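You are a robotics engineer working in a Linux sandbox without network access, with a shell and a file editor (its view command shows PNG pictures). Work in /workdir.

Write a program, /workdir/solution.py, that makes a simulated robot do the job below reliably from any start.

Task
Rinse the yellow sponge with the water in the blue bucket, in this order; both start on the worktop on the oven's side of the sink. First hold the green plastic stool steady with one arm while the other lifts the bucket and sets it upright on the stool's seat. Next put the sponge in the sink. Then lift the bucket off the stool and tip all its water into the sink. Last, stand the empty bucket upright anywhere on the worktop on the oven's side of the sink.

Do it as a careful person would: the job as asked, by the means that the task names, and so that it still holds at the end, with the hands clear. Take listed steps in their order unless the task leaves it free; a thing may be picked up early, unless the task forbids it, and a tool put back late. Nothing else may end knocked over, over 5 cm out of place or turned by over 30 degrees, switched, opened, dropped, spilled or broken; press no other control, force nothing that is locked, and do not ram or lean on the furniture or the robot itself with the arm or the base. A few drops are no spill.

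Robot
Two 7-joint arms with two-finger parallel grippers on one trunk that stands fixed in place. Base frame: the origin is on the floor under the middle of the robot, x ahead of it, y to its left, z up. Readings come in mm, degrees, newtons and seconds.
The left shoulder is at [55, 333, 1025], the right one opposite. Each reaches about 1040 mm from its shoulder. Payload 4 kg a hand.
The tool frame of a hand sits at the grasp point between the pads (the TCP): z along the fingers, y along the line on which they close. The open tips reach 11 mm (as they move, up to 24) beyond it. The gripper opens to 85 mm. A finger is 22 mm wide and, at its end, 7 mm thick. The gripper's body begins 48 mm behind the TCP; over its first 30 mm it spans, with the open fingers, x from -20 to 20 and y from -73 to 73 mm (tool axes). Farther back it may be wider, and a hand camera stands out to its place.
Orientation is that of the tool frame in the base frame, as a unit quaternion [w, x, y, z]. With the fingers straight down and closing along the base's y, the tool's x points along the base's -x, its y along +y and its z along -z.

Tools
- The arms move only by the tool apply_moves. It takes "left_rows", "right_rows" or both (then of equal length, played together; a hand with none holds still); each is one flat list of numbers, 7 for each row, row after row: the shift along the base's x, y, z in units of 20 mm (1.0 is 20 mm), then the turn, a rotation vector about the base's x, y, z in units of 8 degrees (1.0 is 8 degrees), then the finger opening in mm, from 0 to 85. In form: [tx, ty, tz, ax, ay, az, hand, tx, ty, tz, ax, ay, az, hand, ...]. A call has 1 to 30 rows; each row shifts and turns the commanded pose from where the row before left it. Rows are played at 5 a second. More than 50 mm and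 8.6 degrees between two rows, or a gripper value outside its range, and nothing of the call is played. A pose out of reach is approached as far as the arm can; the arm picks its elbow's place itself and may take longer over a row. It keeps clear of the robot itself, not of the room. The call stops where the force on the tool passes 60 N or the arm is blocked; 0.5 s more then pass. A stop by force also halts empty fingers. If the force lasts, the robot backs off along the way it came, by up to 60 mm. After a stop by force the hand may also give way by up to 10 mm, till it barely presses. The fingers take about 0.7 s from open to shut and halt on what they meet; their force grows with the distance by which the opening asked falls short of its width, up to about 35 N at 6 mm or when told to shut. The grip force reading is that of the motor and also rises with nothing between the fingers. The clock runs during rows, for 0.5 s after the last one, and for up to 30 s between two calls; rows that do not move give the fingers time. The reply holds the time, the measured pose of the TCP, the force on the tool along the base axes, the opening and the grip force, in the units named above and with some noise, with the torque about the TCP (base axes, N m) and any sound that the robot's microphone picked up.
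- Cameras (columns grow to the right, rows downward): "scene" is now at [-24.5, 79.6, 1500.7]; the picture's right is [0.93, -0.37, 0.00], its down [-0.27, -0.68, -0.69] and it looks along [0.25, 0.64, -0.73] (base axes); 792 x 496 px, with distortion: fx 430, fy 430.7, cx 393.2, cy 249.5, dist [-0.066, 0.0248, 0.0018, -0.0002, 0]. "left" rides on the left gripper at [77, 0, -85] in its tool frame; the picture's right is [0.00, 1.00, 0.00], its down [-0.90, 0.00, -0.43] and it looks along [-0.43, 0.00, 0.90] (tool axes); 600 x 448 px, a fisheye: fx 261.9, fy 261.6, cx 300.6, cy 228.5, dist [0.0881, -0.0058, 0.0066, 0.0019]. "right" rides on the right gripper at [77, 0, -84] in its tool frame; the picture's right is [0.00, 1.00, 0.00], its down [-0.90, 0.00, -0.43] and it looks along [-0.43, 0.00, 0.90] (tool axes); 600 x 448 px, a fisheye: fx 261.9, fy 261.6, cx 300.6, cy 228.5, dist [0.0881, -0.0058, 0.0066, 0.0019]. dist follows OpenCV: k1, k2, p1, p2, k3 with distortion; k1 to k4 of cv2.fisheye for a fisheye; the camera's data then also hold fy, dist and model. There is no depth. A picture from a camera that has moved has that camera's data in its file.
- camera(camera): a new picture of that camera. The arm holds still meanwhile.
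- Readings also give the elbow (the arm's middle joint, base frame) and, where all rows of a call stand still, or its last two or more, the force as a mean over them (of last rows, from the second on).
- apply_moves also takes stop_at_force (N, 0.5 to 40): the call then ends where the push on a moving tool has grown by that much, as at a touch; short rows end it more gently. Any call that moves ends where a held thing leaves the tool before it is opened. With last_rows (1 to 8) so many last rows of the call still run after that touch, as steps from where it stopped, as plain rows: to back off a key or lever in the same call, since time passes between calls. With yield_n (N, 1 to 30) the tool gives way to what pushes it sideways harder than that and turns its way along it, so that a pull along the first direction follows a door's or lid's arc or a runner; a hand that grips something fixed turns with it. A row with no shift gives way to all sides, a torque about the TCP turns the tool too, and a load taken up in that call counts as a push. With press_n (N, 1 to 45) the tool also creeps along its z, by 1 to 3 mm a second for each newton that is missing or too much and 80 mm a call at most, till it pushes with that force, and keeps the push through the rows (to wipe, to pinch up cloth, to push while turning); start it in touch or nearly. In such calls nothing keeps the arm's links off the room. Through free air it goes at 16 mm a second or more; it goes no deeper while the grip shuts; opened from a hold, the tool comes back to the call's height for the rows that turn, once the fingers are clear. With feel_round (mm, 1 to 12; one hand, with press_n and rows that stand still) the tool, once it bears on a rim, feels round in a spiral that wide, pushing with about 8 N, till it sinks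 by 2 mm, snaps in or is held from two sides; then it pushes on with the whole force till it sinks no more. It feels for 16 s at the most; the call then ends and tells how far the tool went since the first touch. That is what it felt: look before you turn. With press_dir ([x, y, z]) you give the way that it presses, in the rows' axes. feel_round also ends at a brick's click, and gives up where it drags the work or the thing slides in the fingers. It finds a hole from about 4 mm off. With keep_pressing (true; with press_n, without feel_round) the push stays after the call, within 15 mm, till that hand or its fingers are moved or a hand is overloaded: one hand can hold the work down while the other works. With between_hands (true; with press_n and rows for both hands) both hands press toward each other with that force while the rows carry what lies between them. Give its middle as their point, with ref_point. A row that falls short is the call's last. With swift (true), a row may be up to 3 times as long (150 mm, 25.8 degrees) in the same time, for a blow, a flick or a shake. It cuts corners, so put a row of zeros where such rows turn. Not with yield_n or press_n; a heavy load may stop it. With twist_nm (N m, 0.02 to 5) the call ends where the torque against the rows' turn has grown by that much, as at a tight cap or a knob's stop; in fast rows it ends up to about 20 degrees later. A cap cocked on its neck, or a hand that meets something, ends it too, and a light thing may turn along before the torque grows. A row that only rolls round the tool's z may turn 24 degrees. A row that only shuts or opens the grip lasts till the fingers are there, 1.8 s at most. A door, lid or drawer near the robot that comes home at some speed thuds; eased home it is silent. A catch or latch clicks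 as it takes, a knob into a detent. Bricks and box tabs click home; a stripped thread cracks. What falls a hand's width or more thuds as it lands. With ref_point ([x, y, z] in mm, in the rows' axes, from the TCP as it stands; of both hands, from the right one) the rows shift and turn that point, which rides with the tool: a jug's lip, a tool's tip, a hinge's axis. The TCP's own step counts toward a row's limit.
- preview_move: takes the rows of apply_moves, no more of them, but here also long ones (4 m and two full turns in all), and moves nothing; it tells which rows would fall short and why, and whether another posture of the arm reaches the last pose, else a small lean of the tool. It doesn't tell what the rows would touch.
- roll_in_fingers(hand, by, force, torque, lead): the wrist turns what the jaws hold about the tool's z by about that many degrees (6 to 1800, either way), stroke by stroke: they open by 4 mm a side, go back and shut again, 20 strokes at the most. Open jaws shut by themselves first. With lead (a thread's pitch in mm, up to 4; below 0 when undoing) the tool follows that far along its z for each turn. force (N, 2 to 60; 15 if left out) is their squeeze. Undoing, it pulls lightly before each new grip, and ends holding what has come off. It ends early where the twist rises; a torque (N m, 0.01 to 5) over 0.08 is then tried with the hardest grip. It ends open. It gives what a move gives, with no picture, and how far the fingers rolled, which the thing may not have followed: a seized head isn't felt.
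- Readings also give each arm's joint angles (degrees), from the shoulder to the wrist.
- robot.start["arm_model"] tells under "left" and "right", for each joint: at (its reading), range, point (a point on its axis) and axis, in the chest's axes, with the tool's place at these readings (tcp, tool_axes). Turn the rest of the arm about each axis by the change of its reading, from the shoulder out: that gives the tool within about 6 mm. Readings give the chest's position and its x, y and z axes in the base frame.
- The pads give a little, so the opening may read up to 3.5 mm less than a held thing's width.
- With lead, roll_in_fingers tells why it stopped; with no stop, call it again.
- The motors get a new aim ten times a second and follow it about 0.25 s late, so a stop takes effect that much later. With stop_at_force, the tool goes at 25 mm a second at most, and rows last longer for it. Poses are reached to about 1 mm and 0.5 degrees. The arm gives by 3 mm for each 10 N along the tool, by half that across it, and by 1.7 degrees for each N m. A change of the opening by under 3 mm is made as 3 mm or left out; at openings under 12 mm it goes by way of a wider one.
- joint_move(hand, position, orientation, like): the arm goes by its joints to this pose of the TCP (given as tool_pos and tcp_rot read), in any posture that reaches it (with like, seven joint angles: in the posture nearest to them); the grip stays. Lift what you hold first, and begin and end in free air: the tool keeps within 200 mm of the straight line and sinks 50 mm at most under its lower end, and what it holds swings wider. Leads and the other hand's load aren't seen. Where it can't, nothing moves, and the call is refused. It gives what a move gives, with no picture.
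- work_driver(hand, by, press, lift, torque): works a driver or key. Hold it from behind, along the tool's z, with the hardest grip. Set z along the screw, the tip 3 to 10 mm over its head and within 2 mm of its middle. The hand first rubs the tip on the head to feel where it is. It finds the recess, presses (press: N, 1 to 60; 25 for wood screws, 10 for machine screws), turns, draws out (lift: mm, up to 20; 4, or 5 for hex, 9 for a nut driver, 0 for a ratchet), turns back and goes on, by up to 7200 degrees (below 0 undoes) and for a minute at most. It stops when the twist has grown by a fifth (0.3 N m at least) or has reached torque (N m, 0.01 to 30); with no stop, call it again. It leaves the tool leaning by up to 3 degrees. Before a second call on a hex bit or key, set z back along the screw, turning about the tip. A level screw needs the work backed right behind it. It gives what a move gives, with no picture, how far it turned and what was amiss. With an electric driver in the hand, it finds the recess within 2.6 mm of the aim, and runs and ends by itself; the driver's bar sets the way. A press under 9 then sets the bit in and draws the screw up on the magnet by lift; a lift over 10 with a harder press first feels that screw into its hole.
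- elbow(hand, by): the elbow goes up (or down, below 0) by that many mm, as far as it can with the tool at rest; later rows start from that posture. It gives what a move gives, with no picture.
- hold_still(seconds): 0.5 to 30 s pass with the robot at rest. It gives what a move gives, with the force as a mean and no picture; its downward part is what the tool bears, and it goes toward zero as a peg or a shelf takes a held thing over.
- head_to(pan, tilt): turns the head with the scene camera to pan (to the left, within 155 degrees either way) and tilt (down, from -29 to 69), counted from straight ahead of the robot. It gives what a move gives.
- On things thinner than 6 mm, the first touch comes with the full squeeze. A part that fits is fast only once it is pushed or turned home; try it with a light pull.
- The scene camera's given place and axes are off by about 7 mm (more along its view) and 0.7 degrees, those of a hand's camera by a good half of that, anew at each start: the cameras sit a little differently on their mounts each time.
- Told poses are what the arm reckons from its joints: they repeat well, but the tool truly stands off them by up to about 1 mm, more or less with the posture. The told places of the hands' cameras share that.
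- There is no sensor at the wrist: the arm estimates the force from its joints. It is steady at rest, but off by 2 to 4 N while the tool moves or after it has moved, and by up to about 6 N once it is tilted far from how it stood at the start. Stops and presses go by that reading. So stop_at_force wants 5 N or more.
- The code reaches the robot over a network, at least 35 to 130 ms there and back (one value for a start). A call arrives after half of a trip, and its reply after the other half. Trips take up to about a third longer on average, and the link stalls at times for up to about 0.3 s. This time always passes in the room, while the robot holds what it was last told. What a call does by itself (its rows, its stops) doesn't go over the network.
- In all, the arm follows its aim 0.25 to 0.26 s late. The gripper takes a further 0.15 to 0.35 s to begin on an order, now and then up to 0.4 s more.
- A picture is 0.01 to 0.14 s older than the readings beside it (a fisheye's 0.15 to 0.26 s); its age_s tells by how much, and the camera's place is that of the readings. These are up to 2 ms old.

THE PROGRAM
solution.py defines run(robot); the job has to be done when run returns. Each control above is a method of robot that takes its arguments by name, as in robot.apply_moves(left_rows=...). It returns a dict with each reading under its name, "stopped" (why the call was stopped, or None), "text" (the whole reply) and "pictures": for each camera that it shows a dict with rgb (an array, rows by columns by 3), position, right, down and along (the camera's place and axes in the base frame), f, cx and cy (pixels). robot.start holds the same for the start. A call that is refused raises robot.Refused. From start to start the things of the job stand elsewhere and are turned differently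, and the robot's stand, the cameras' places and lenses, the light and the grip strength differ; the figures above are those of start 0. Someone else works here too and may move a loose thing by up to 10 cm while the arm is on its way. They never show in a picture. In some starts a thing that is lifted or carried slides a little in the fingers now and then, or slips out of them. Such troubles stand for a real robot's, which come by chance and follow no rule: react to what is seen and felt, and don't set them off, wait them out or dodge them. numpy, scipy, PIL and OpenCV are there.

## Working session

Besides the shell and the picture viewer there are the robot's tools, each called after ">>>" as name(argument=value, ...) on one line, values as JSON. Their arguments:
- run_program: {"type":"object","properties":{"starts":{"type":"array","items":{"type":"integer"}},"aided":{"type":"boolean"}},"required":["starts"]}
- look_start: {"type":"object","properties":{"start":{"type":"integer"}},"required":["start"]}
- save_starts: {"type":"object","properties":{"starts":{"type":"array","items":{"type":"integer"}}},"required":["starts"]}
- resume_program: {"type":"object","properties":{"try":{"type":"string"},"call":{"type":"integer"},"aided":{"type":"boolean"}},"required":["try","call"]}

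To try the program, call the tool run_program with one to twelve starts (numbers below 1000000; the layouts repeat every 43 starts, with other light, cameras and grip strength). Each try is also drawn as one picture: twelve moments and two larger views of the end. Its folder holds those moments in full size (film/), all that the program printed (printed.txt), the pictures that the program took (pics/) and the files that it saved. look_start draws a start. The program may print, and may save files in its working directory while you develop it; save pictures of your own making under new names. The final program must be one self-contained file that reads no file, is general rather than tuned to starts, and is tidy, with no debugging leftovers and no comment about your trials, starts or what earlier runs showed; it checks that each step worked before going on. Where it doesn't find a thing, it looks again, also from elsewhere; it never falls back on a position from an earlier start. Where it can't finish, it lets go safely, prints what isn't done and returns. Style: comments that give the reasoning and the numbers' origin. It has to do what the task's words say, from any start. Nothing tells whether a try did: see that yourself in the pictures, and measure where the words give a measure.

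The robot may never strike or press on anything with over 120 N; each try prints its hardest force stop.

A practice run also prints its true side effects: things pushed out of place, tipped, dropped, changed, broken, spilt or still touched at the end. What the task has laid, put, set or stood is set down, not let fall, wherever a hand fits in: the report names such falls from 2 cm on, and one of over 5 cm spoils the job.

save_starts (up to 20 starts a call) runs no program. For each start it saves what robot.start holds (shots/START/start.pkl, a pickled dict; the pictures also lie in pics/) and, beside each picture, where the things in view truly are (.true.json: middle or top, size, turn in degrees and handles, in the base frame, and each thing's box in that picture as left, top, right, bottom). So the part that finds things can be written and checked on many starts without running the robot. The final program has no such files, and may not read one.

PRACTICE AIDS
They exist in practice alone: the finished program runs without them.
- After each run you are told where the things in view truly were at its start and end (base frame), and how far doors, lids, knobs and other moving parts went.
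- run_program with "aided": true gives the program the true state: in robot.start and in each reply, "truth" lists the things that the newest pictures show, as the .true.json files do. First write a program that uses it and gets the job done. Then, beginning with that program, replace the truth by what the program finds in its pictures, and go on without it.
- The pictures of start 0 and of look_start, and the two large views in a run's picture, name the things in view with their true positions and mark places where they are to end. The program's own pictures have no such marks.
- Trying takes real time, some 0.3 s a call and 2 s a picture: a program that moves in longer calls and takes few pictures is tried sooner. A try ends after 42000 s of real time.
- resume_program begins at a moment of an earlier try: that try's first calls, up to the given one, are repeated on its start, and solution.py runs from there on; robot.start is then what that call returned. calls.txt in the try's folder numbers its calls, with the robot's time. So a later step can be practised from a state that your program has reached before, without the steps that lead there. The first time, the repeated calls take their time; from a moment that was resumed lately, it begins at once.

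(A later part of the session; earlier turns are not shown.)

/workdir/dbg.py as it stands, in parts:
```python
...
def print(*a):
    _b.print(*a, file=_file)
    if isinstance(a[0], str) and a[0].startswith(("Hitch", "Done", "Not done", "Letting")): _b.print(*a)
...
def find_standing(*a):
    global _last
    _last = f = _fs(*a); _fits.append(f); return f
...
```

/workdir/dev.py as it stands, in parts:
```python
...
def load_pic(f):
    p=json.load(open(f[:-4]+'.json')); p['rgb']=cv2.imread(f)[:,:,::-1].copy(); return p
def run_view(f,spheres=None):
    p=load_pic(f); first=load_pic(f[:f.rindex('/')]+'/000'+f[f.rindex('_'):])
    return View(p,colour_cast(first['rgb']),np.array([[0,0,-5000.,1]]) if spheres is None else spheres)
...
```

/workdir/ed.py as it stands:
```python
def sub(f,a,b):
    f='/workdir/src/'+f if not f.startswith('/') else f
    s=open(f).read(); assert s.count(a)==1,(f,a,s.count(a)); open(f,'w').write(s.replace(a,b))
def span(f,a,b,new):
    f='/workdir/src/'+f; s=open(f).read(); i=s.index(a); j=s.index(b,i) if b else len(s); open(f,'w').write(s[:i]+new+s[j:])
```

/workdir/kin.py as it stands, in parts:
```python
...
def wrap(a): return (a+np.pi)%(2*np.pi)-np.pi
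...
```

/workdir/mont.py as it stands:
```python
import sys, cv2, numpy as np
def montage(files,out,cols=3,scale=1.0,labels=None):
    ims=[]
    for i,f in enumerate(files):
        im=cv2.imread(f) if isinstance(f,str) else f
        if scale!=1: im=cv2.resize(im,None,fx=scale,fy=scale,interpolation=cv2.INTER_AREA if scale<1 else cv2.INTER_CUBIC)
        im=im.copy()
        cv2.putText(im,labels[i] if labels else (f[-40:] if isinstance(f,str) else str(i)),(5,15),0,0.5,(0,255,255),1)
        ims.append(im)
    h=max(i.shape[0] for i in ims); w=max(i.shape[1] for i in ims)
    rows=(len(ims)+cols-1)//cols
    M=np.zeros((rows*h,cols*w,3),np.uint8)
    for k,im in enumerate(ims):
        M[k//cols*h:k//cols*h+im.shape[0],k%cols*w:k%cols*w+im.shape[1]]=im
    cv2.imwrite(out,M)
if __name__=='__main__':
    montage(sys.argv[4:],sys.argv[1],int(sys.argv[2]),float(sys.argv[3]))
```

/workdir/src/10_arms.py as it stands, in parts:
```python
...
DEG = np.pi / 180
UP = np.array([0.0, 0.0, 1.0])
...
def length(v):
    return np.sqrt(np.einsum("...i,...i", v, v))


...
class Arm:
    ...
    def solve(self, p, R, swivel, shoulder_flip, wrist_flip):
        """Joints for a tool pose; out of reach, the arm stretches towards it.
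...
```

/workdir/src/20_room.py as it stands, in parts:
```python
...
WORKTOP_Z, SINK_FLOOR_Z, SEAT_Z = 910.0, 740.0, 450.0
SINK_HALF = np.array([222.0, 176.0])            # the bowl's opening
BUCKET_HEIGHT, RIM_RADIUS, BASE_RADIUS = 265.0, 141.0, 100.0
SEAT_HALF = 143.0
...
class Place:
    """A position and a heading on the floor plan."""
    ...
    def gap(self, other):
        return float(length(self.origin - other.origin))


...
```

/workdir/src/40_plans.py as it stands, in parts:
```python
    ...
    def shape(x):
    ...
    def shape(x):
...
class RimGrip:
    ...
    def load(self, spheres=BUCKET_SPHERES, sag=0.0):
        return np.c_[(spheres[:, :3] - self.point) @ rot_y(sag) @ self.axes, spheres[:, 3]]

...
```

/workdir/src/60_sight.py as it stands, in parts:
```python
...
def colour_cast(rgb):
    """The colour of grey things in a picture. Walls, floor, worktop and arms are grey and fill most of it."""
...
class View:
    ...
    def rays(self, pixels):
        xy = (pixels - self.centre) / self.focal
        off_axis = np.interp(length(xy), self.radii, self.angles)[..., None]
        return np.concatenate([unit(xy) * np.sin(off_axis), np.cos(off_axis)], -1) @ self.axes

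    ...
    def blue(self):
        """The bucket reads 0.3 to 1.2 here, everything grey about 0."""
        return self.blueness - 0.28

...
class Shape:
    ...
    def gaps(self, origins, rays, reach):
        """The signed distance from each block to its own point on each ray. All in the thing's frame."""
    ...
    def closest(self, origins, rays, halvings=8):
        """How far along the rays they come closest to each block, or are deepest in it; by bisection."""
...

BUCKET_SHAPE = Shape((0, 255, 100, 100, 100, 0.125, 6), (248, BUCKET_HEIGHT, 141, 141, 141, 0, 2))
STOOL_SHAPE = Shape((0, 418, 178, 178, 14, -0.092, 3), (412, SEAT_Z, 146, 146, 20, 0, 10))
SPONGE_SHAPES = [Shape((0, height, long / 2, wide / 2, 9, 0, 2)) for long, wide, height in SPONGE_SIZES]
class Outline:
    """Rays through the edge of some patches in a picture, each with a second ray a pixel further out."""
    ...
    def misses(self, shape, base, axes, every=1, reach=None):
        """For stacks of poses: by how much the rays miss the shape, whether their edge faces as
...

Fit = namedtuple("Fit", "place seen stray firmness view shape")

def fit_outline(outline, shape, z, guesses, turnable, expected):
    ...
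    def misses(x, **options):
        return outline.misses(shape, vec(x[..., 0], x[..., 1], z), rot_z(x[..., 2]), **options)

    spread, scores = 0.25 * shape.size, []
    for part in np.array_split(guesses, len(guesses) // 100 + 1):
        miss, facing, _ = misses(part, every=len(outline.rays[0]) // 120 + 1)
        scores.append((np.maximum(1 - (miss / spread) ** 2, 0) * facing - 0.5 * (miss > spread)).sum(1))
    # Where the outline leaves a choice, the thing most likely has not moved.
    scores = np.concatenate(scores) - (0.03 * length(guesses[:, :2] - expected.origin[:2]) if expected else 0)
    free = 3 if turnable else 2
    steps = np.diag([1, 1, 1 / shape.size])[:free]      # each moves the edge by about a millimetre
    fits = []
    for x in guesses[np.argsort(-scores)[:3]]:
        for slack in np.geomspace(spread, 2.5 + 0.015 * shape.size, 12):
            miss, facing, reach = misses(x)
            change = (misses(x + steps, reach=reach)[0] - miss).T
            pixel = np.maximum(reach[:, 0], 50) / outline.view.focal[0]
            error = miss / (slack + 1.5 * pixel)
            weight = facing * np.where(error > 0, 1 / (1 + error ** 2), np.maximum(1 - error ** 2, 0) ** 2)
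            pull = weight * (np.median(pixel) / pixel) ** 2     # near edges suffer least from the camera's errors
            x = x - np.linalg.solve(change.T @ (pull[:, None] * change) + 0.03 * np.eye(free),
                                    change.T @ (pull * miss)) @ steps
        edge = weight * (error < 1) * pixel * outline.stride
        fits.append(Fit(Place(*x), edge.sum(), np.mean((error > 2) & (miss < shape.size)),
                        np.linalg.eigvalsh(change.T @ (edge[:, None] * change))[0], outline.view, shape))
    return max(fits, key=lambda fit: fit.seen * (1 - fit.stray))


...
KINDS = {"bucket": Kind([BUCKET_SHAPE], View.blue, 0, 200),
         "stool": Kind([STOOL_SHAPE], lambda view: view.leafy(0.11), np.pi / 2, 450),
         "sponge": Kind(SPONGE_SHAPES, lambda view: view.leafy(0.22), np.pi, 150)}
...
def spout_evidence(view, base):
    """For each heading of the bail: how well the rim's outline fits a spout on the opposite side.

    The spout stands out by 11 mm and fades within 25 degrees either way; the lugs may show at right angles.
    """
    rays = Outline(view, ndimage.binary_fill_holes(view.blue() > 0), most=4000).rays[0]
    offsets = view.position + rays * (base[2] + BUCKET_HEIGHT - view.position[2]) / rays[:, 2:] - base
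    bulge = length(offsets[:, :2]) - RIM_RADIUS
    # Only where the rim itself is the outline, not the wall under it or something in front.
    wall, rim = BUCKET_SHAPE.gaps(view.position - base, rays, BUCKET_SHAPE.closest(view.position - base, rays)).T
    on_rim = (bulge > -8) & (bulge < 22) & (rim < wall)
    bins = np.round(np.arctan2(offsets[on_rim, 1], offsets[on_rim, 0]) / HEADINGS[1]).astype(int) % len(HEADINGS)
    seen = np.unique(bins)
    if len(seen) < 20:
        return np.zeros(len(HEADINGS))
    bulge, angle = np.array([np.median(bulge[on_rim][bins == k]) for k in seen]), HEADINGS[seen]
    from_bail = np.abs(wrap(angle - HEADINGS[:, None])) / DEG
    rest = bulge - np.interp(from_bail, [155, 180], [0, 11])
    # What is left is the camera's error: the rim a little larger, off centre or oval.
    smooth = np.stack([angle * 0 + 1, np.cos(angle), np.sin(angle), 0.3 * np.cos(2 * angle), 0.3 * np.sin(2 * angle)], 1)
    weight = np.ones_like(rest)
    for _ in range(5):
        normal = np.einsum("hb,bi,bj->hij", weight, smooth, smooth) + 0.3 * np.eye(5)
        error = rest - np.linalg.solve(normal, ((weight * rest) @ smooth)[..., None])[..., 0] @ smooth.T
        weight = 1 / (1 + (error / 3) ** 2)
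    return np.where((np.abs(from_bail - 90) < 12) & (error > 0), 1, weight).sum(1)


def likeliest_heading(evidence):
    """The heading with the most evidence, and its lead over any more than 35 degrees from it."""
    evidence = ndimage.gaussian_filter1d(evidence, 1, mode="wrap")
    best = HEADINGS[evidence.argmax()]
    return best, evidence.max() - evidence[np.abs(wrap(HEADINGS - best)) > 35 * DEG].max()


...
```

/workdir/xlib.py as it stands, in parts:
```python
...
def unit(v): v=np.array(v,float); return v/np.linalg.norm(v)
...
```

View /workdir/v/a.png

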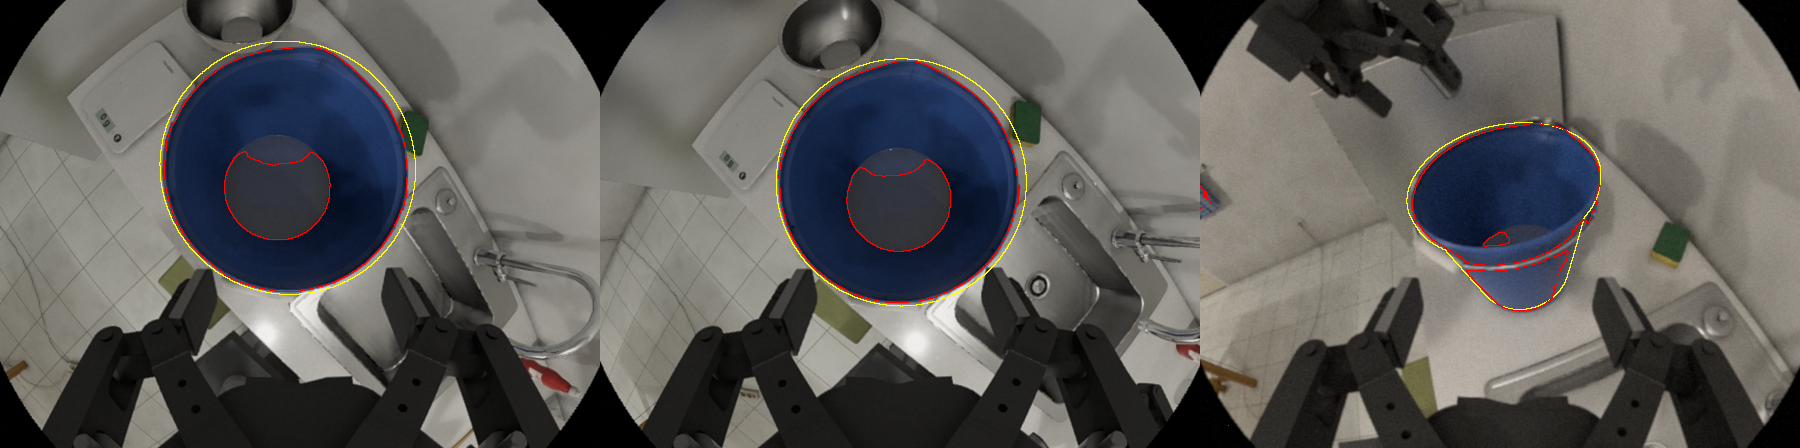

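```bash
cd /workdir && cat > mkset.py <<'EOF'
# collects (picture, thing, true place) from aided logs into set/
import glob,re,sys,os,shutil,json
os.makedirs('set',exist_ok=True); out=json.load(open('set/index.json')) if os.path.exists('set/index.json') else []
for d in sys.argv[1:]:
    cams=[int(l.split()[0]) for l in open(d+'/calls.txt') if l.split()[-1]=='camera' or ' camera' in l]
    pics=sorted(f for f in glob.glob(d+'/pics/*.png') if '/000_' not in f)
    assert len(cams)==len(pics),(d,len(cams),len(pics))
    dst='set/'+os.path.basename(d); os.makedirs(dst,exist_ok=True)
    for f in glob.glob(d+'/pics/000_*'): shutil.copy(f,dst)
    z={'bucket':910,'stool':0,'sponge':910}
    for l in open(d+'/log.txt'):
        k=re.match(r'\s+kitchen \[(-?\d+), (-?\d+)\] (-?[\d.]+)',l)
        if k: K=[float(x) for x in k.groups()]
        m=re.match(r'\s+#(\d+) (sight|recheck) (\w+) (?:(hand|head) (\w+) )?\[(-?\d+), (-?\d+)\] y(-?\d+) err \[(-?\d+), (-?\d+)\] ?(-?\d+ )?([\d.]+ )?',l)
        if not m or m[4]=='head' or int(m[1]) not in cams: continue
        name=m[3]; f=pics[cams.index(int(m[1]))]
        if m[12]: z[name]=float(m[12])
        yaw=int(m[8])-(int(m[11]) if m[11] else 0)
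        for g in (f,f[:-4]+'.json'): shutil.copy(g,dst)
        out.append(dict(f=dst+'/'+os.path.basename(f),how=m[2],name=name,z=z[name],K=K,true=[int(m[6])-int(m[9]),int(m[7])-int(m[10]),yaw]))
json.dump(out,open('set/index.json','w')); print(len(out))
EOF
python3 mkset.py runs/021_*; cat > t29.py <<'EOF'
from dev import *
import sys
S=json.load(open('set/index.json')); res={}
for e in S:
    if e['name'] not in sys.argv[1:]: continue
    v=run_view(e['f']); kind=KINDS[e['name']]; T=Place(e['true'][0],e['true'][1],e['true'][2]*DEG)
    exp=Place(*(T.origin[:2]+[6,-5]),T.yaw)
    fit=find_standing(v,kind,kind.shapes[0],e['z'],lambda p:length((p-T.origin)[:,:2])<400,exp)
    if fit is None: print('none',e); continue
    err=fit.place.gap(T); row=[err,fit.seen,100*fit.stray,fit.firmness,getattr(fit,'swell',0)]
    if e['name']=='bucket' and e['how']=='sight':
        h,lead=likeliest_heading(spout_evidence(v,fit.place.origin+e['z']*UP)); row+=[abs(wrap(h-T.yaw))/DEG,lead]
    res.setdefault((e['name'],e['how']),[]).append(row)
    if '-v' in sys.argv or err>12 or (len(row)>5 and row[5]>25): print(e['f'],e['name'],e['how'],np.round(row,1).tolist(),'elev %d'%(np.arcsin(unit(v.position-T.origin-(e['z']+kind.shapes[0].height)*UP)[2])/DEG))
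np.set_printoptions(precision=1)
for k,r in res.items(): r=np.array(r); print(k,len(r),'mean',r.mean(0),'p90 err %.1f'%np.percentile(r[:,0],90),'p10 seen %d'%np.percentile(r[:,1],10), ('lead>2.5: %.2f'%np.mean(r[:,6]>2.5)) if r.shape[1]>5 else '')
EOF
export OMP_NUM_THREADS=1; python3 t29.py bucket stool sponge
```

```text
199
set/021_start47/112_right.png sponge recheck [34.5, 85.8, 0.0, 3.8, 0.0] elev 81
set/021_start47/124_right.png sponge recheck [25.0, 90.2, 0.0, 4.3, 0.0] elev 78
set/021_start47/224_left.png bucket sight [5.0, 584.4, 0.0, 144.6, 0.0, 87.0, 0.5] elev 60
set/021_start48/004_left.png bucket sight [9.3, 312.0, 0.0, 78.3, 0.0, 95.0, 0.1] elev 76
set/021_start48/010_right.png bucket sight [3.8, 311.7, 0.0, 100.6, 0.0, 40.0, 0.9] elev 29
set/021_start48/026_left.png stool sight [13.2, 532.0, 1.4, 68.7, 0.0] elev 87
set/021_start48/039_right.png bucket sight [11.8, 488.1, 0.0, 76.1, 0.0, 70.0, 0.3] elev 36
set/021_start48/080_right.png bucket sight [7.4, 380.0, 0.0, 88.8, 0.0, 99.0, 0.8] elev 35
set/021_start48/107_left.png stool sight [13.8, 588.4, 0.0, 79.5, 0.0] elev 87
set/021_start48/121_right.png bucket sight [7.6, 370.9, 0.0, 91.0, 0.0, 84.0, 0.0] elev 32
set/021_start48/136_left.png stool sight [16.8, 906.6, 0.0, 116.8, 0.0] elev 88
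set/021_start48/167_left.png bucket recheck [15.8, 500.8, 0.0, 67.5, 0.0] elev 46
set/021_start48/206_left.png bucket sight [9.8, 316.5, 0.0, 76.6, 0.0, 117.0, 0.1] elev 81
set/021_start48/211_right.png bucket sight [8.0, 430.4, 0.0, 73.9, 0.0, 113.0, 0.4] elev 35
set/021_start56/041_left.png bucket sight [6.4, 382.5, 0.0, 141.8, 0.0, 85.0, 0.9] elev 73
set/021_start56/069_right.png bucket sight [7.6, 667.3, 0.0, 110.2, 0.0, 76.0, 0.6] elev 25
set/021_start56/185_left.png bucket sight [6.4, 505.3, 0.0, 123.1, 0.0, 85.0, 1.2] elev 87
set/021_start56/209_left.png bucket sight [6.5, 535.4, 0.0, 150.7, 0.0, 41.0, 0.3] elev 88
set/021_start56/270_left.png bucket sight [94.7, 98.2, 0.0, 19.2, 0.0, 24.0, 0.0] elev 45
set/021_start70/008_right.png bucket sight [4.8, 273.7, 0.0, 104.0, 0.0, 80.0, 0.0] elev 32
set/021_start70/012_right.png bucket sight [1.7, 330.0, 0.0, 94.7, 0.0, 35.0, 0.0] elev 35
set/021_start70/247_right.png bucket sight [3.2, 364.9, 0.0, 116.0, 0.0, 94.0, 0.1] elev 38
set/021_start70/256_left.png bucket sight [5.7, 405.7, 0.0, 131.4, 0.0, 81.0, 0.2] elev 64
set/021_start70/259_right.png bucket sight [13.3, 261.9, 0.0, 74.3, 0.0, 29.0, 0.9] elev 33
set/021_start70/300_right.png stool recheck [22.6, 428.5, 28.6, 35.1, 0.0] elev 65
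set/021_start74/005_left.png bucket sight [2.2, 631.8, 0.0, 178.5, 0.0, 89.0, 1.0] elev 82
set/021_start74/009_right.png bucket sight [4.8, 587.6, 0.0, 55.5, 0.0, 99.0, 0.2] elev 36
set/021_start74/018_left.png bucket sight [8.4, 255.1, 0.0, 63.8, 0.0, 176.0, 0.1] elev 60
set/021_start80/050_left.png bucket recheck [16.4, 356.9, 0.0, 65.4, 0.0] elev 43
set/021_start80/084_left.png bucket sight [10.0, 574.1, 0.0, 148.2, 0.0, 65.0, 0.2] elev 86
set/021_start80/123_left.png sponge recheck [12.7, 148.5, 0.0, 17.1, 0.0] elev 81
set/021_start80/184_left.png bucket sight [4.0, 205.1, 0.0, 42.2, 0.0, 165.0, 0.0] elev 54
set/021_start80/198_left.png bucket sight [8.1, 379.5, 0.0, 65.3, 0.0, 60.0, 0.4] elev 86
set/021_start84/004_right.png bucket sight [9.6, 417.3, 0.0, 158.6, 0.0, 84.0, 0.3] elev 79
set/021_start84/139_right.png bucket sight [7.5, 535.9, 0.0, 128.1, 0.0, 86.0, 0.8] elev 87
set/021_start84/257_right.png bucket sight [7.3, 566.6, 0.0, 167.1, 0.0, 92.0, 0.2] elev 76
set/021_start84/272_right.png bucket sight [29.1, 153.3, 0.0, 10.4, 0.0, 38.0, 0.0] elev 61
set/021_start84/297_right.png stool sight [13.2, 591.2, 9.1, 90.3, 0.0] elev 87
('bucket', 'sight') 98 mean [  7.  484.1   0.  131.2   0.   25.4   1.4] p90 err 9.7 p10 seen 297 lead>2.5: 0.21
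('stool', 'sight') 30 mean [  7.2 746.1   2.8  93.8   0. ] p90 err 13.2 p10 seen 512 
('stool', 'recheck') 19 mean [  6.8 744.4   4.3  92.4   0. ] p90 err 10.2 p10 seen 511 
('bucket', 'recheck') 18 mean [  6.9 438.8   0.5  75.3   0. ] p90 err 10.8 p10 seen 291 
('sponge', 'sight') 22 mean [  4.4 244.2   0.   40.4   0. ] p90 err 6.7 p10 seen 215 
('sponge', 'recheck') 12 mean [  8.8 223.6   0.   32.5   0. ] p90 err 23.8 p10 seen 96 
```

```bash
cd /workdir && cat > /tmp/e.py <<'EOF'
import sys; sys.path.insert(0,'/workdir')
from ed import *
span('60_sight.py','    free = 3 if turnable else 2','    return max(fits, key=lambda fit: fit.seen * (1 - fit.stray))','''    steps = np.diag([1, 1, 1 / shape.size])[:3 if turnable else 2]      # each moves the edge by about a millimetre
    # A camera that is off along its view shows the thing some per cent too large or small: that is the swell.
    prior = np.diag([0.03] * len(steps) + [0.02 * len(outline.rays[0])])
    fits = []
    for x in guesses[np.argsort(-scores)[:3]]:
        swell = 0.0
        for slack in np.geomspace(spread, 2.5 + 0.015 * shape.size, 12):
            miss, facing, reach = misses(x)
            change = np.c_[(misses(x + steps, reach=reach)[0] - miss).T, -np.ones(len(miss))]
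            pixel = np.maximum(reach[:, 0], 50) / outline.view.focal[0]
            error = (miss - swell) / (slack + 1.5 * pixel)
            weight = facing * np.where(error > 0, 1 / (1 + error ** 2), np.maximum(1 - error ** 2, 0) ** 2)
            pull = weight * (np.median(pixel) / pixel) ** 2     # near edges suffer least from the camera's errors
            step = np.linalg.solve(change.T @ (pull[:, None] * change) + prior,
                                   change.T @ (pull * (miss - swell)) + prior[-1] * swell)
            x, swell = x - step[:-1] @ steps, np.clip(swell - step[-1], -0.06 * shape.size, 0.06 * shape.size)
        edge, change = weight * (error < 1) * pixel * outline.stride, change[:, :-1]
        fits.append(Fit(Place(*x), edge.sum(), np.mean((error > 2) & (miss < shape.size)),
                        np.linalg.eigvalsh(change.T @ (edge[:, None] * change))[0], outline.view, shape, swell))
''')
sub('60_sight.py','"place seen stray firmness view shape"','"place seen stray firmness view shape swell"')
EOF
python3 /tmp/e.py; export OMP_NUM_THREADS=1; python3 t29.py bucket stool sponge | grep -v "bucket sight"; python3 t29.py bucket -v | grep "elev [78]" | grep sight | awk '{print $1,$4,$5,$8,$9,$10}' | head -60
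```

```text
set/021_start47/112_right.png sponge recheck [31.2, 108.7, 0.0, 3.8, -2.8] elev 81
set/021_start47/124_right.png sponge recheck [19.4, 105.1, 0.0, 5.8, -2.8] elev 78
set/021_start48/096_right.png stool recheck [28.6, 198.1, 0.5, 23.1, 10.7] elev 75
set/021_start70/300_right.png stool recheck [33.8, 370.4, 11.8, 70.3, 10.7] elev 65
('bucket', 'sight') 98 mean [  5.6 722.2   0.  179.6  -3.5  21.1   2.5] p90 err 6.9 p10 seen 614 lead>2.5: 0.45
('stool', 'sight') 30 mean [   4.3 1040.3    3.   126.8   -3.6] p90 err 6.1 p10 seen 917 
('stool', 'recheck') 19 mean [  7.5 970.2   2.5 127.7  -1.6] p90 err 11.8 p10 seen 711 
('bucket', 'recheck') 18 mean [  5.2 631.1   0.5 100.6  -3.1] p90 err 7.2 p10 seen 528 
('sponge', 'sight') 22 mean [  4.7 273.8   0.   44.5  -1. ] p90 err 7.0 p10 seen 249 
('sponge', 'recheck') 12 mean [  8.  250.2   0.   35.9  -1.2] p90 err 18.7 p10 seen 113 
set/021_start29/062_right.png [6.9, 763.9, -2.6, 2.0, 5.8]
set/021_start29/111_right.png [6.7, 822.6, -2.2, 3.0, 7.3]
set/021_start29/168_right.png [5.8, 800.4, -2.3, 2.0, 6.7]
set/021_start44/014_left.png [1.5, 806.0, -2.7, 1.0, 4.0]
set/021_start44/081_left.png [3.3, 786.5, -2.8, 1.0, 6.0]
set/021_start44/142_left.png [1.0, 786.2, -2.8, 1.0, 5.4]
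set/021_start44/211_left.png [2.5, 787.1, -2.0, 2.0, 6.5]
set/021_start47/088_right.png [3.8, 758.1, -2.4, 0.0, 3.5]
set/021_start47/168_right.png [4.2, 808.6, -3.1, 1.0, 4.8]
set/021_start47/218_right.png [3.6, 767.2, -2.4, 2.0, 6.2]
set/021_start47/278_right.png [3.2, 776.2, -3.0, 2.0, 4.7]
set/021_start48/004_left.png [3.3, 784.8, -5.5, 0.0, 0.1]
set/021_start48/036_left.png [3.7, 783.2, -5.3, 1.0, 0.1]
set/021_start48/064_left.png [1.2, 788.0, -4.8, 60.0, 0.0]
set/021_start48/130_left.png [2.8, 671.6, -5.6, 89.0, 0.0]
set/021_start48/194_left.png [3.5, 785.2, -5.5, 1.0, 0.1]
set/021_start48/206_left.png [3.7, 790.7, -5.5, 92.0, 0.1]
set/021_start56/004_left.png [1.7, 809.2, -4.5, 1.0, 0.5]
set/021_start56/041_left.png [0.4, 802.9, -4.3, 0.0, 1.3]
set/021_start56/085_left.png [1.2, 780.6, -4.2, 1.0, 1.2]
set/021_start56/185_left.png [1.1, 803.9, -3.9, 0.0, 4.8]
set/021_start56/209_left.png [2.0, 830.5, -4.7, 1.0, 6.3]
set/021_start56/254_left.png [1.6, 752.0, -4.3, 0.0, 2.0]
set/021_start56/277_left.png [2.5, 799.6, -4.0, 0.0, 2.6]
set/021_start56/346_left.png [2.9, 736.0, -4.3, 2.0, 2.4]
set/021_start70/004_left.png [5.6, 787.0, -2.2, 0.0, 5.2]
set/021_start70/116_left.png [2.4, 794.8, -1.6, 1.0, 6.5]
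set/021_start70/159_left.png [3.6, 808.6, -1.8, 1.0, 6.6]
set/021_start70/236_left.png [4.8, 790.1, -2.5, 3.0, 5.4]
set/021_start70/274_left.png [3.8, 784.9, -2.4, 4.0, 5.4]
set/021_start74/005_left.png [5.6, 806.6, -3.0, 4.0, 0.1]
set/021_start74/039_left.png [6.7, 849.1, -3.8, 1.0, 4.7]
set/021_start74/115_left.png [7.9, 807.6, -3.5, 1.0, 4.4]
set/021_start74/166_left.png [4.1, 797.0, -3.1, 0.0, 3.4]
set/021_start74/247_left.png [5.6, 794.3, -3.9, 2.0, 2.9]
set/021_start80/014_left.png [6.3, 775.9, -4.2, 2.0, 2.5]
set/021_start80/084_left.png [5.6, 820.7, -4.1, 0.0, 3.9]
set/021_start80/167_left.png [7.3, 791.6, -3.6, 0.0, 2.4]
set/021_start80/198_left.png [5.2, 761.5, -3.9, 0.0, 2.7]
set/021_start80/276_left.png [4.4, 797.1, -3.9, 2.0, 3.1]
set/021_start84/004_right.png [6.7, 756.6, -4.3, 1.0, 2.1]
set/021_start84/139_right.png [5.4, 812.7, -4.3, 1.0, 3.1]
set/021_start84/185_right.png [5.2, 781.5, -4.2, 1.0, 3.9]
set/021_start84/257_right.png [5.1, 792.5, -3.9, 97.0, 0.0]
set/021_start84/289_right.png [4.1, 814.9, -4.6, 87.0, 0.3]
```

```bash
cd /workdir && python3 - <<'EOF'
from ed import *
sub('60_sight.py','(248, BUCKET_HEIGHT, 141, 141, 141, 0, 2)','(248, BUCKET_HEIGHT, *[RIM_RADIUS] * 3, 0, 2)')
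sub('60_sight.py','(412, SEAT_Z, 146, 146, 20, 0, 10)','(412, SEAT_Z, SEAT_HALF, SEAT_HALF, 20, 0, 10)')
sub('20_room.py','265.0, 141.0, 100.0','265.0, 138.0, 100.0')
EOF
cat > t30.py <<'EOF'
from dev import *
S=json.load(open('set/index.json'))
im=np.full((900,1440,3),255,np.uint8)
for e in S:
    if e['name']!='bucket' or e['how']!='sight': continue
    view=run_view(e['f']); kind=KINDS['bucket']; T=Place(e['true'][0],e['true'][1],e['true'][2]*DEG)
    fit=find_standing(view,kind,kind.shapes[0],e['z'],lambda p:length((p-T.origin)[:,:2])<400,T)
    base=fit.place.origin+e['z']*UP
    el=np.arcsin(unit(view.position-base-265*UP)[2])/DEG
    rays = Outline(view, ndimage.binary_fill_holes(view.blue() > 0), most=4000).rays[0]
    offsets = view.position + rays * (base[2] + BUCKET_HEIGHT - view.position[2]) / rays[:, 2:] - base
    bulge = length(offsets[:, :2]) - RIM_RADIUS-fit.swell
    wall, rim = BUCKET_SHAPE.gaps(view.position - base, rays, BUCKET_SHAPE.closest(view.position - base, rays)).T
    on = (bulge > -8) & (bulge < 22) & (rim < wall)
    a=(np.arctan2(offsets[:,1],offsets[:,0])-T.yaw)/DEG%360
    row=0 if el>70 else 1 if el>50 else 2
    for x,y in zip(a[on],bulge[on]):
        X,Y=int(x*4)%1440,int(row*300+210-y*9); im[Y,X]=im[Y,X]*0.6
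for r in range(3):
    for b in (0,10): im[r*300+210-b*9,::4]=(0,0,255)
for a in range(0,360,30): im[::6,a*4]=(255,0,0)
cv2.imwrite('v/a.png',im)
EOF
python3 t30.py
```

```text
(no output)
```

View /workdir/v/a.png

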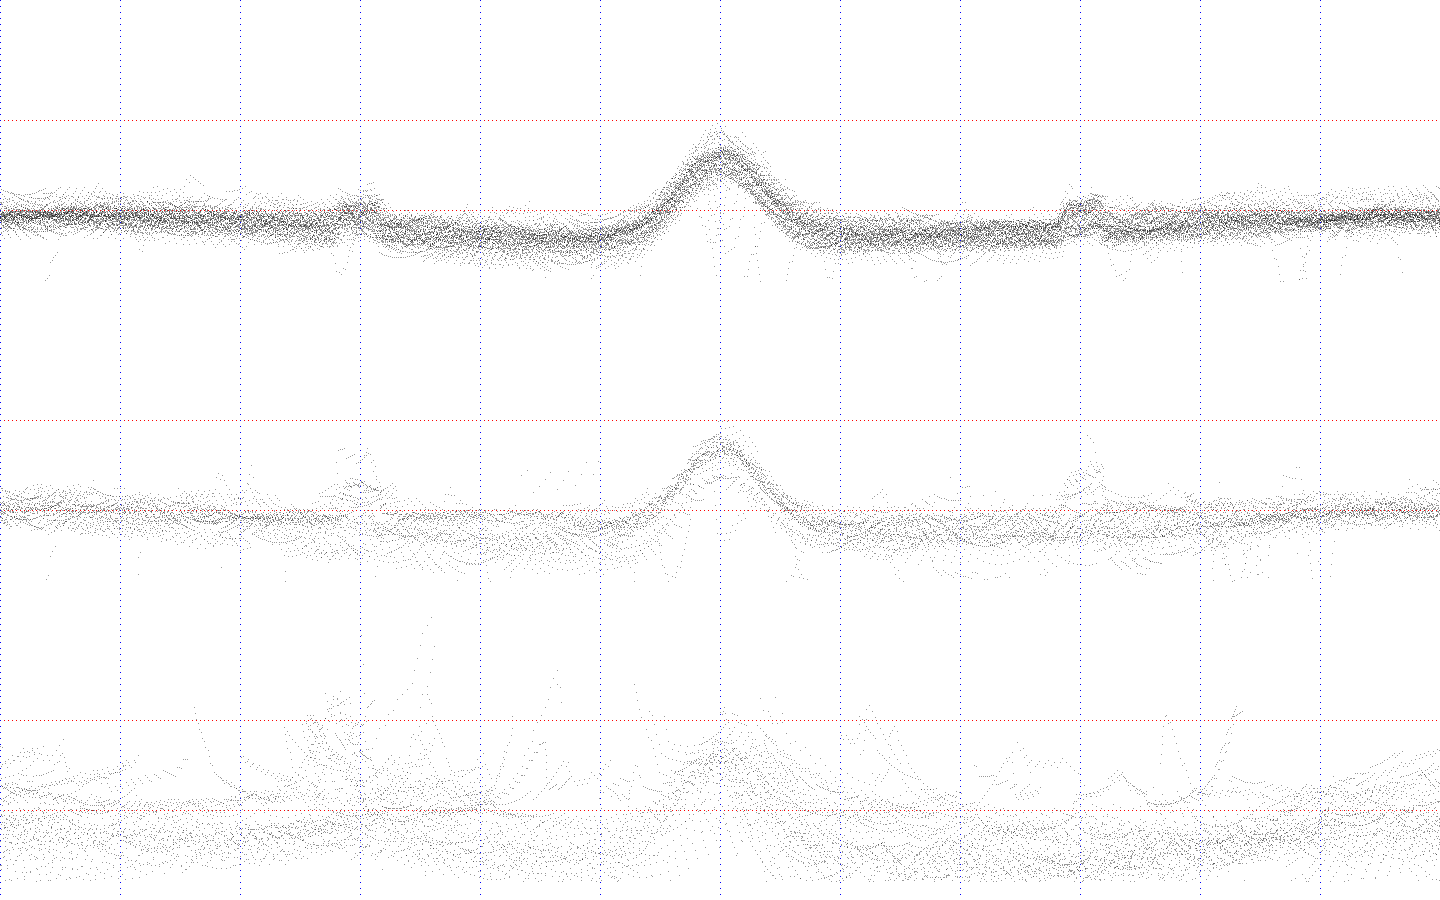

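```bash
cd /workdir && python3 - <<'EOF'
from ed import *
sub('60_sight.py','The spout stands out by 11 mm and fades within 25 degrees either way; the lugs may show at right angles.',
 'The spout stands out by 9 mm and fades within 25 degrees either way; the lugs, at right angles, by 3 mm.')
sub('60_sight.py','rest = bulge - np.interp(from_bail, [155, 180], [0, 11])','rest = bulge - np.interp(from_bail, [82, 86, 94, 98, 155, 163, 177], [0, 3, 3, 0, 0, 2, 9])')
sub('60_sight.py','''        weight = 1 / (1 + (error / 3) ** 2)
    return np.where((np.abs(from_bail - 90) < 12) & (error > 0), 1, weight).sum(1)''','''        weight = 1 / (1 + (error / 2.5) ** 2)
    return weight.sum(1) * unit(view.position - base - BUCKET_HEIGHT * UP)[2] ** 2      # steep views tell most''')
sub('60_sight.py','(bulge > -8) & (bulge < 22)','(bulge > -9) & (bulge < 18)')
EOF
python3 t29.py bucket stool sponge
```

```text
set/021_start47/112_right.png sponge recheck [31.2, 108.7, 0.0, 3.8, -2.8] elev 81
set/021_start47/124_right.png sponge recheck [19.4, 105.1, 0.0, 5.8, -2.8] elev 78
set/021_start48/010_right.png bucket sight [7.6, 674.1, 0.0, 137.1, -3.3, 45.0, 0.3] elev 29
set/021_start48/096_right.png stool recheck [27.5, 126.7, 3.8, 8.8, 10.7] elev 75
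set/021_start56/008_right.png bucket sight [3.5, 704.2, 0.0, 110.1, 0.1, 90.0, 0.1] elev 27
set/021_start56/069_right.png bucket sight [5.5, 756.0, 0.0, 110.3, -1.2, 76.0, 0.4] elev 25
set/021_start56/270_left.png bucket sight [90.5, 102.4, 0.0, 22.5, -1.3, 24.0, 0.0] elev 45
set/021_start70/008_right.png bucket sight [4.8, 645.4, 0.0, 151.6, -4.0, 100.0, 0.1] elev 32
set/021_start70/012_right.png bucket sight [6.1, 702.8, 0.0, 135.0, -3.5, 35.0, 0.4] elev 35
set/021_start70/256_left.png bucket sight [3.6, 497.2, 0.0, 156.3, -0.6, 91.0, 0.5] elev 64
set/021_start70/259_right.png bucket sight [5.3, 544.6, 0.0, 93.5, -3.2, 119.0, 0.5] elev 33
set/021_start70/300_right.png stool recheck [32.2, 302.6, 14.7, 47.7, 10.7] elev 65
set/021_start74/018_left.png bucket sight [10.6, 136.2, 0.0, 20.2, -7.7, 86.0, 0.0] elev 60
set/021_start80/184_left.png bucket sight [14.4, 316.1, 0.0, 40.4, -4.7, 100.0, 0.0] elev 54
set/021_start84/272_right.png bucket sight [1.5, 497.5, 0.0, 88.8, -2.9, 93.0, 0.2] elev 61
('bucket', 'sight') 98 mean [  5.7 709.9   0.  187.3  -1.6  10.4   4.1] p90 err 7.5 p10 seen 595 lead>2.5: 0.63
('stool', 'sight') 30 mean [   4.3 1039.3    3.   122.3   -0.9] p90 err 6.0 p10 seen 905 
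('stool', 'recheck') 19 mean [  7.5 930.8   2.9 115.6   0.6] p90 err 12.5 p10 seen 499 
('bucket', 'recheck') 18 mean [  5.7 625.8   0.5 105.2  -1.5] p90 err 7.3 p10 seen 522 
('sponge', 'sight') 22 mean [  4.7 273.8   0.   44.5  -1. ] p90 err 7.0 p10 seen 249 
('sponge', 'recheck') 12 mean [  8.  250.2   0.   35.9  -1.2] p90 err 18.7 p10 seen 113 
```

```bash
cd /workdir && python3 t29.py bucket -v | grep "elev [678]" | grep sight | awk '{printf "%s%s e%s | ", $9,$10,$12}'; python3 mont.py v/a.png 4 0.7 set/021_start47/112_right.png set/021_start47/124_right.png set/021_start48/096_right.png set/021_start70/300_right.png set/021_start56/270_left.png set/021_start74/018_left.png set/021_start80/184_left.png set/021_start84/272_right.png
```

```text
4.0,4.3] e64 | 2.0,6.2] e84 | 3.0,9.1] e87 | 2.0,7.3] e72 | 1.0,5.6] e82 | 1.0,6.9] e88 | 4.0,6.7] e88 | 2.0,8.0] e81 | 1.0,6.2] e68 | 0.0,7.0] e86 | 1.0,6.9] e68 | 1.0,7.5] e86 | 2.0,7.9] e76 | 3.0,4.0] e60 | 2.0,5.8] e73 | 0.0,7.3] e76 | 1.0,7.7] e79 | 0.0,7.6] e80 | 1.0,3.8] e63 | 1.0,4.9] e79 | 4.0,7.4] e80 | 2.0,7.9] e81 | 1.0,7.5] e75 | 0.0,3.8] e73 | 1.0,3.8] e67 | 1.0,7.3] e78 | 0.0,4.4] e87 | 1.0,7.8] e88 | 0.0,6.9] e87 | 0.0,7.1] e87 | 3.0,6.2] e76 | 0.0,7.3] e76 | 1.0,7.4] e84 | 1.0,7.1] e89 | 3.0,6.8] e78 | 91.0,0.5] e64 | 4.0,6.7] e78 | 1.0,6.4] e82 | 86.0,0.0] e60 | 1.0,6.3] e75 | 1.0,5.4] e88 | 0.0,5.3] e88 | 2.0,6.6] e76 | 2.0,7.3] e84 | 0.0,6.0] e86 | 0.0,5.9] e87 | 0.0,4.5] e86 | 2.0,6.9] e76 | 1.0,8.6] e79 | 1.0,8.1] e87 | 1.0,6.5] e87 | 1.0,5.9] e61 | 3.0,3.5] e76 | 4.0,4.5] e61 | 93.0,0.2] e61 | 3.0,5.8] e70 | 
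```

View /workdir/v/a.png

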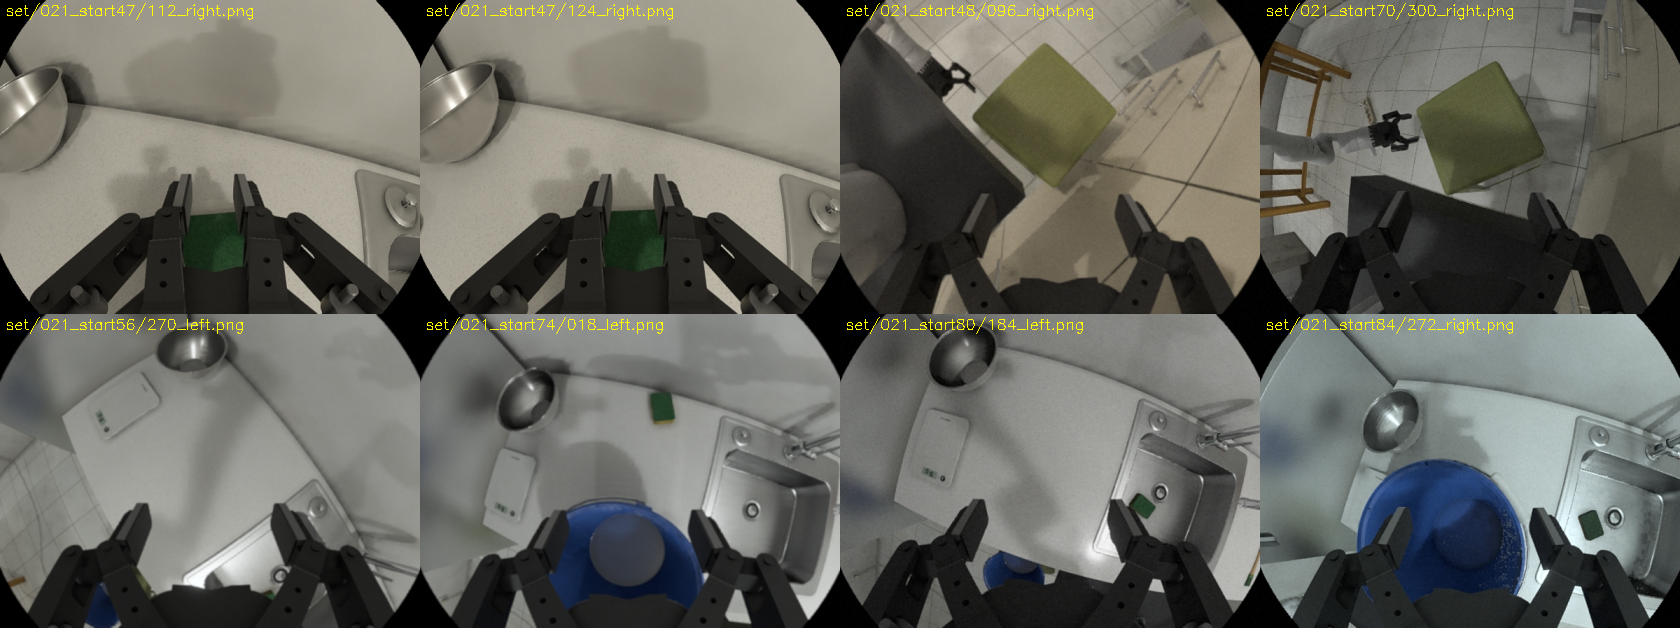

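```bash
cd /workdir && cat > t31.py <<'EOF'
from dev import *
import sys
ims=[]
for f in sys.argv[1:]:
    v=run_view(f); im=cv2.imread(f); c=KINDS['stool'].colour(v)+0.11
    m=np.uint8(c>0.11); im[(m>0)&(cv2.erode(m,np.ones((3,3),np.uint8))==0)]=(0,0,255)
    ims.append(np.vstack([im,cv2.applyColorMap(np.uint8(np.clip((c+0.2)/0.8,0,1)*255),cv2.COLORMAP_JET)]))
    print(f,np.round(colour_cast(load_pic(f)['rgb']),3).tolist(),np.round(colour_cast(load_pic(f[:f.rindex('/')]+'/000'+f[f.rindex('_'):])['rgb']),3).tolist())
cv2.imwrite('v/a.png',np.hstack(ims))
EOF
python3 t31.py set/021_start48/096_right.png set/021_start70/300_right.png set/021_start84/297_right.png
```

```text
set/021_start48/096_right.png [1.114, 1.033, 0.87] [1.053, 1.007, 0.943]
set/021_start70/300_right.png [1.016, 1.018, 0.966] [1.01, 1.008, 0.983]
set/021_start84/297_right.png [0.954, 1.038, 1.01] [0.952, 1.036, 1.014]
```

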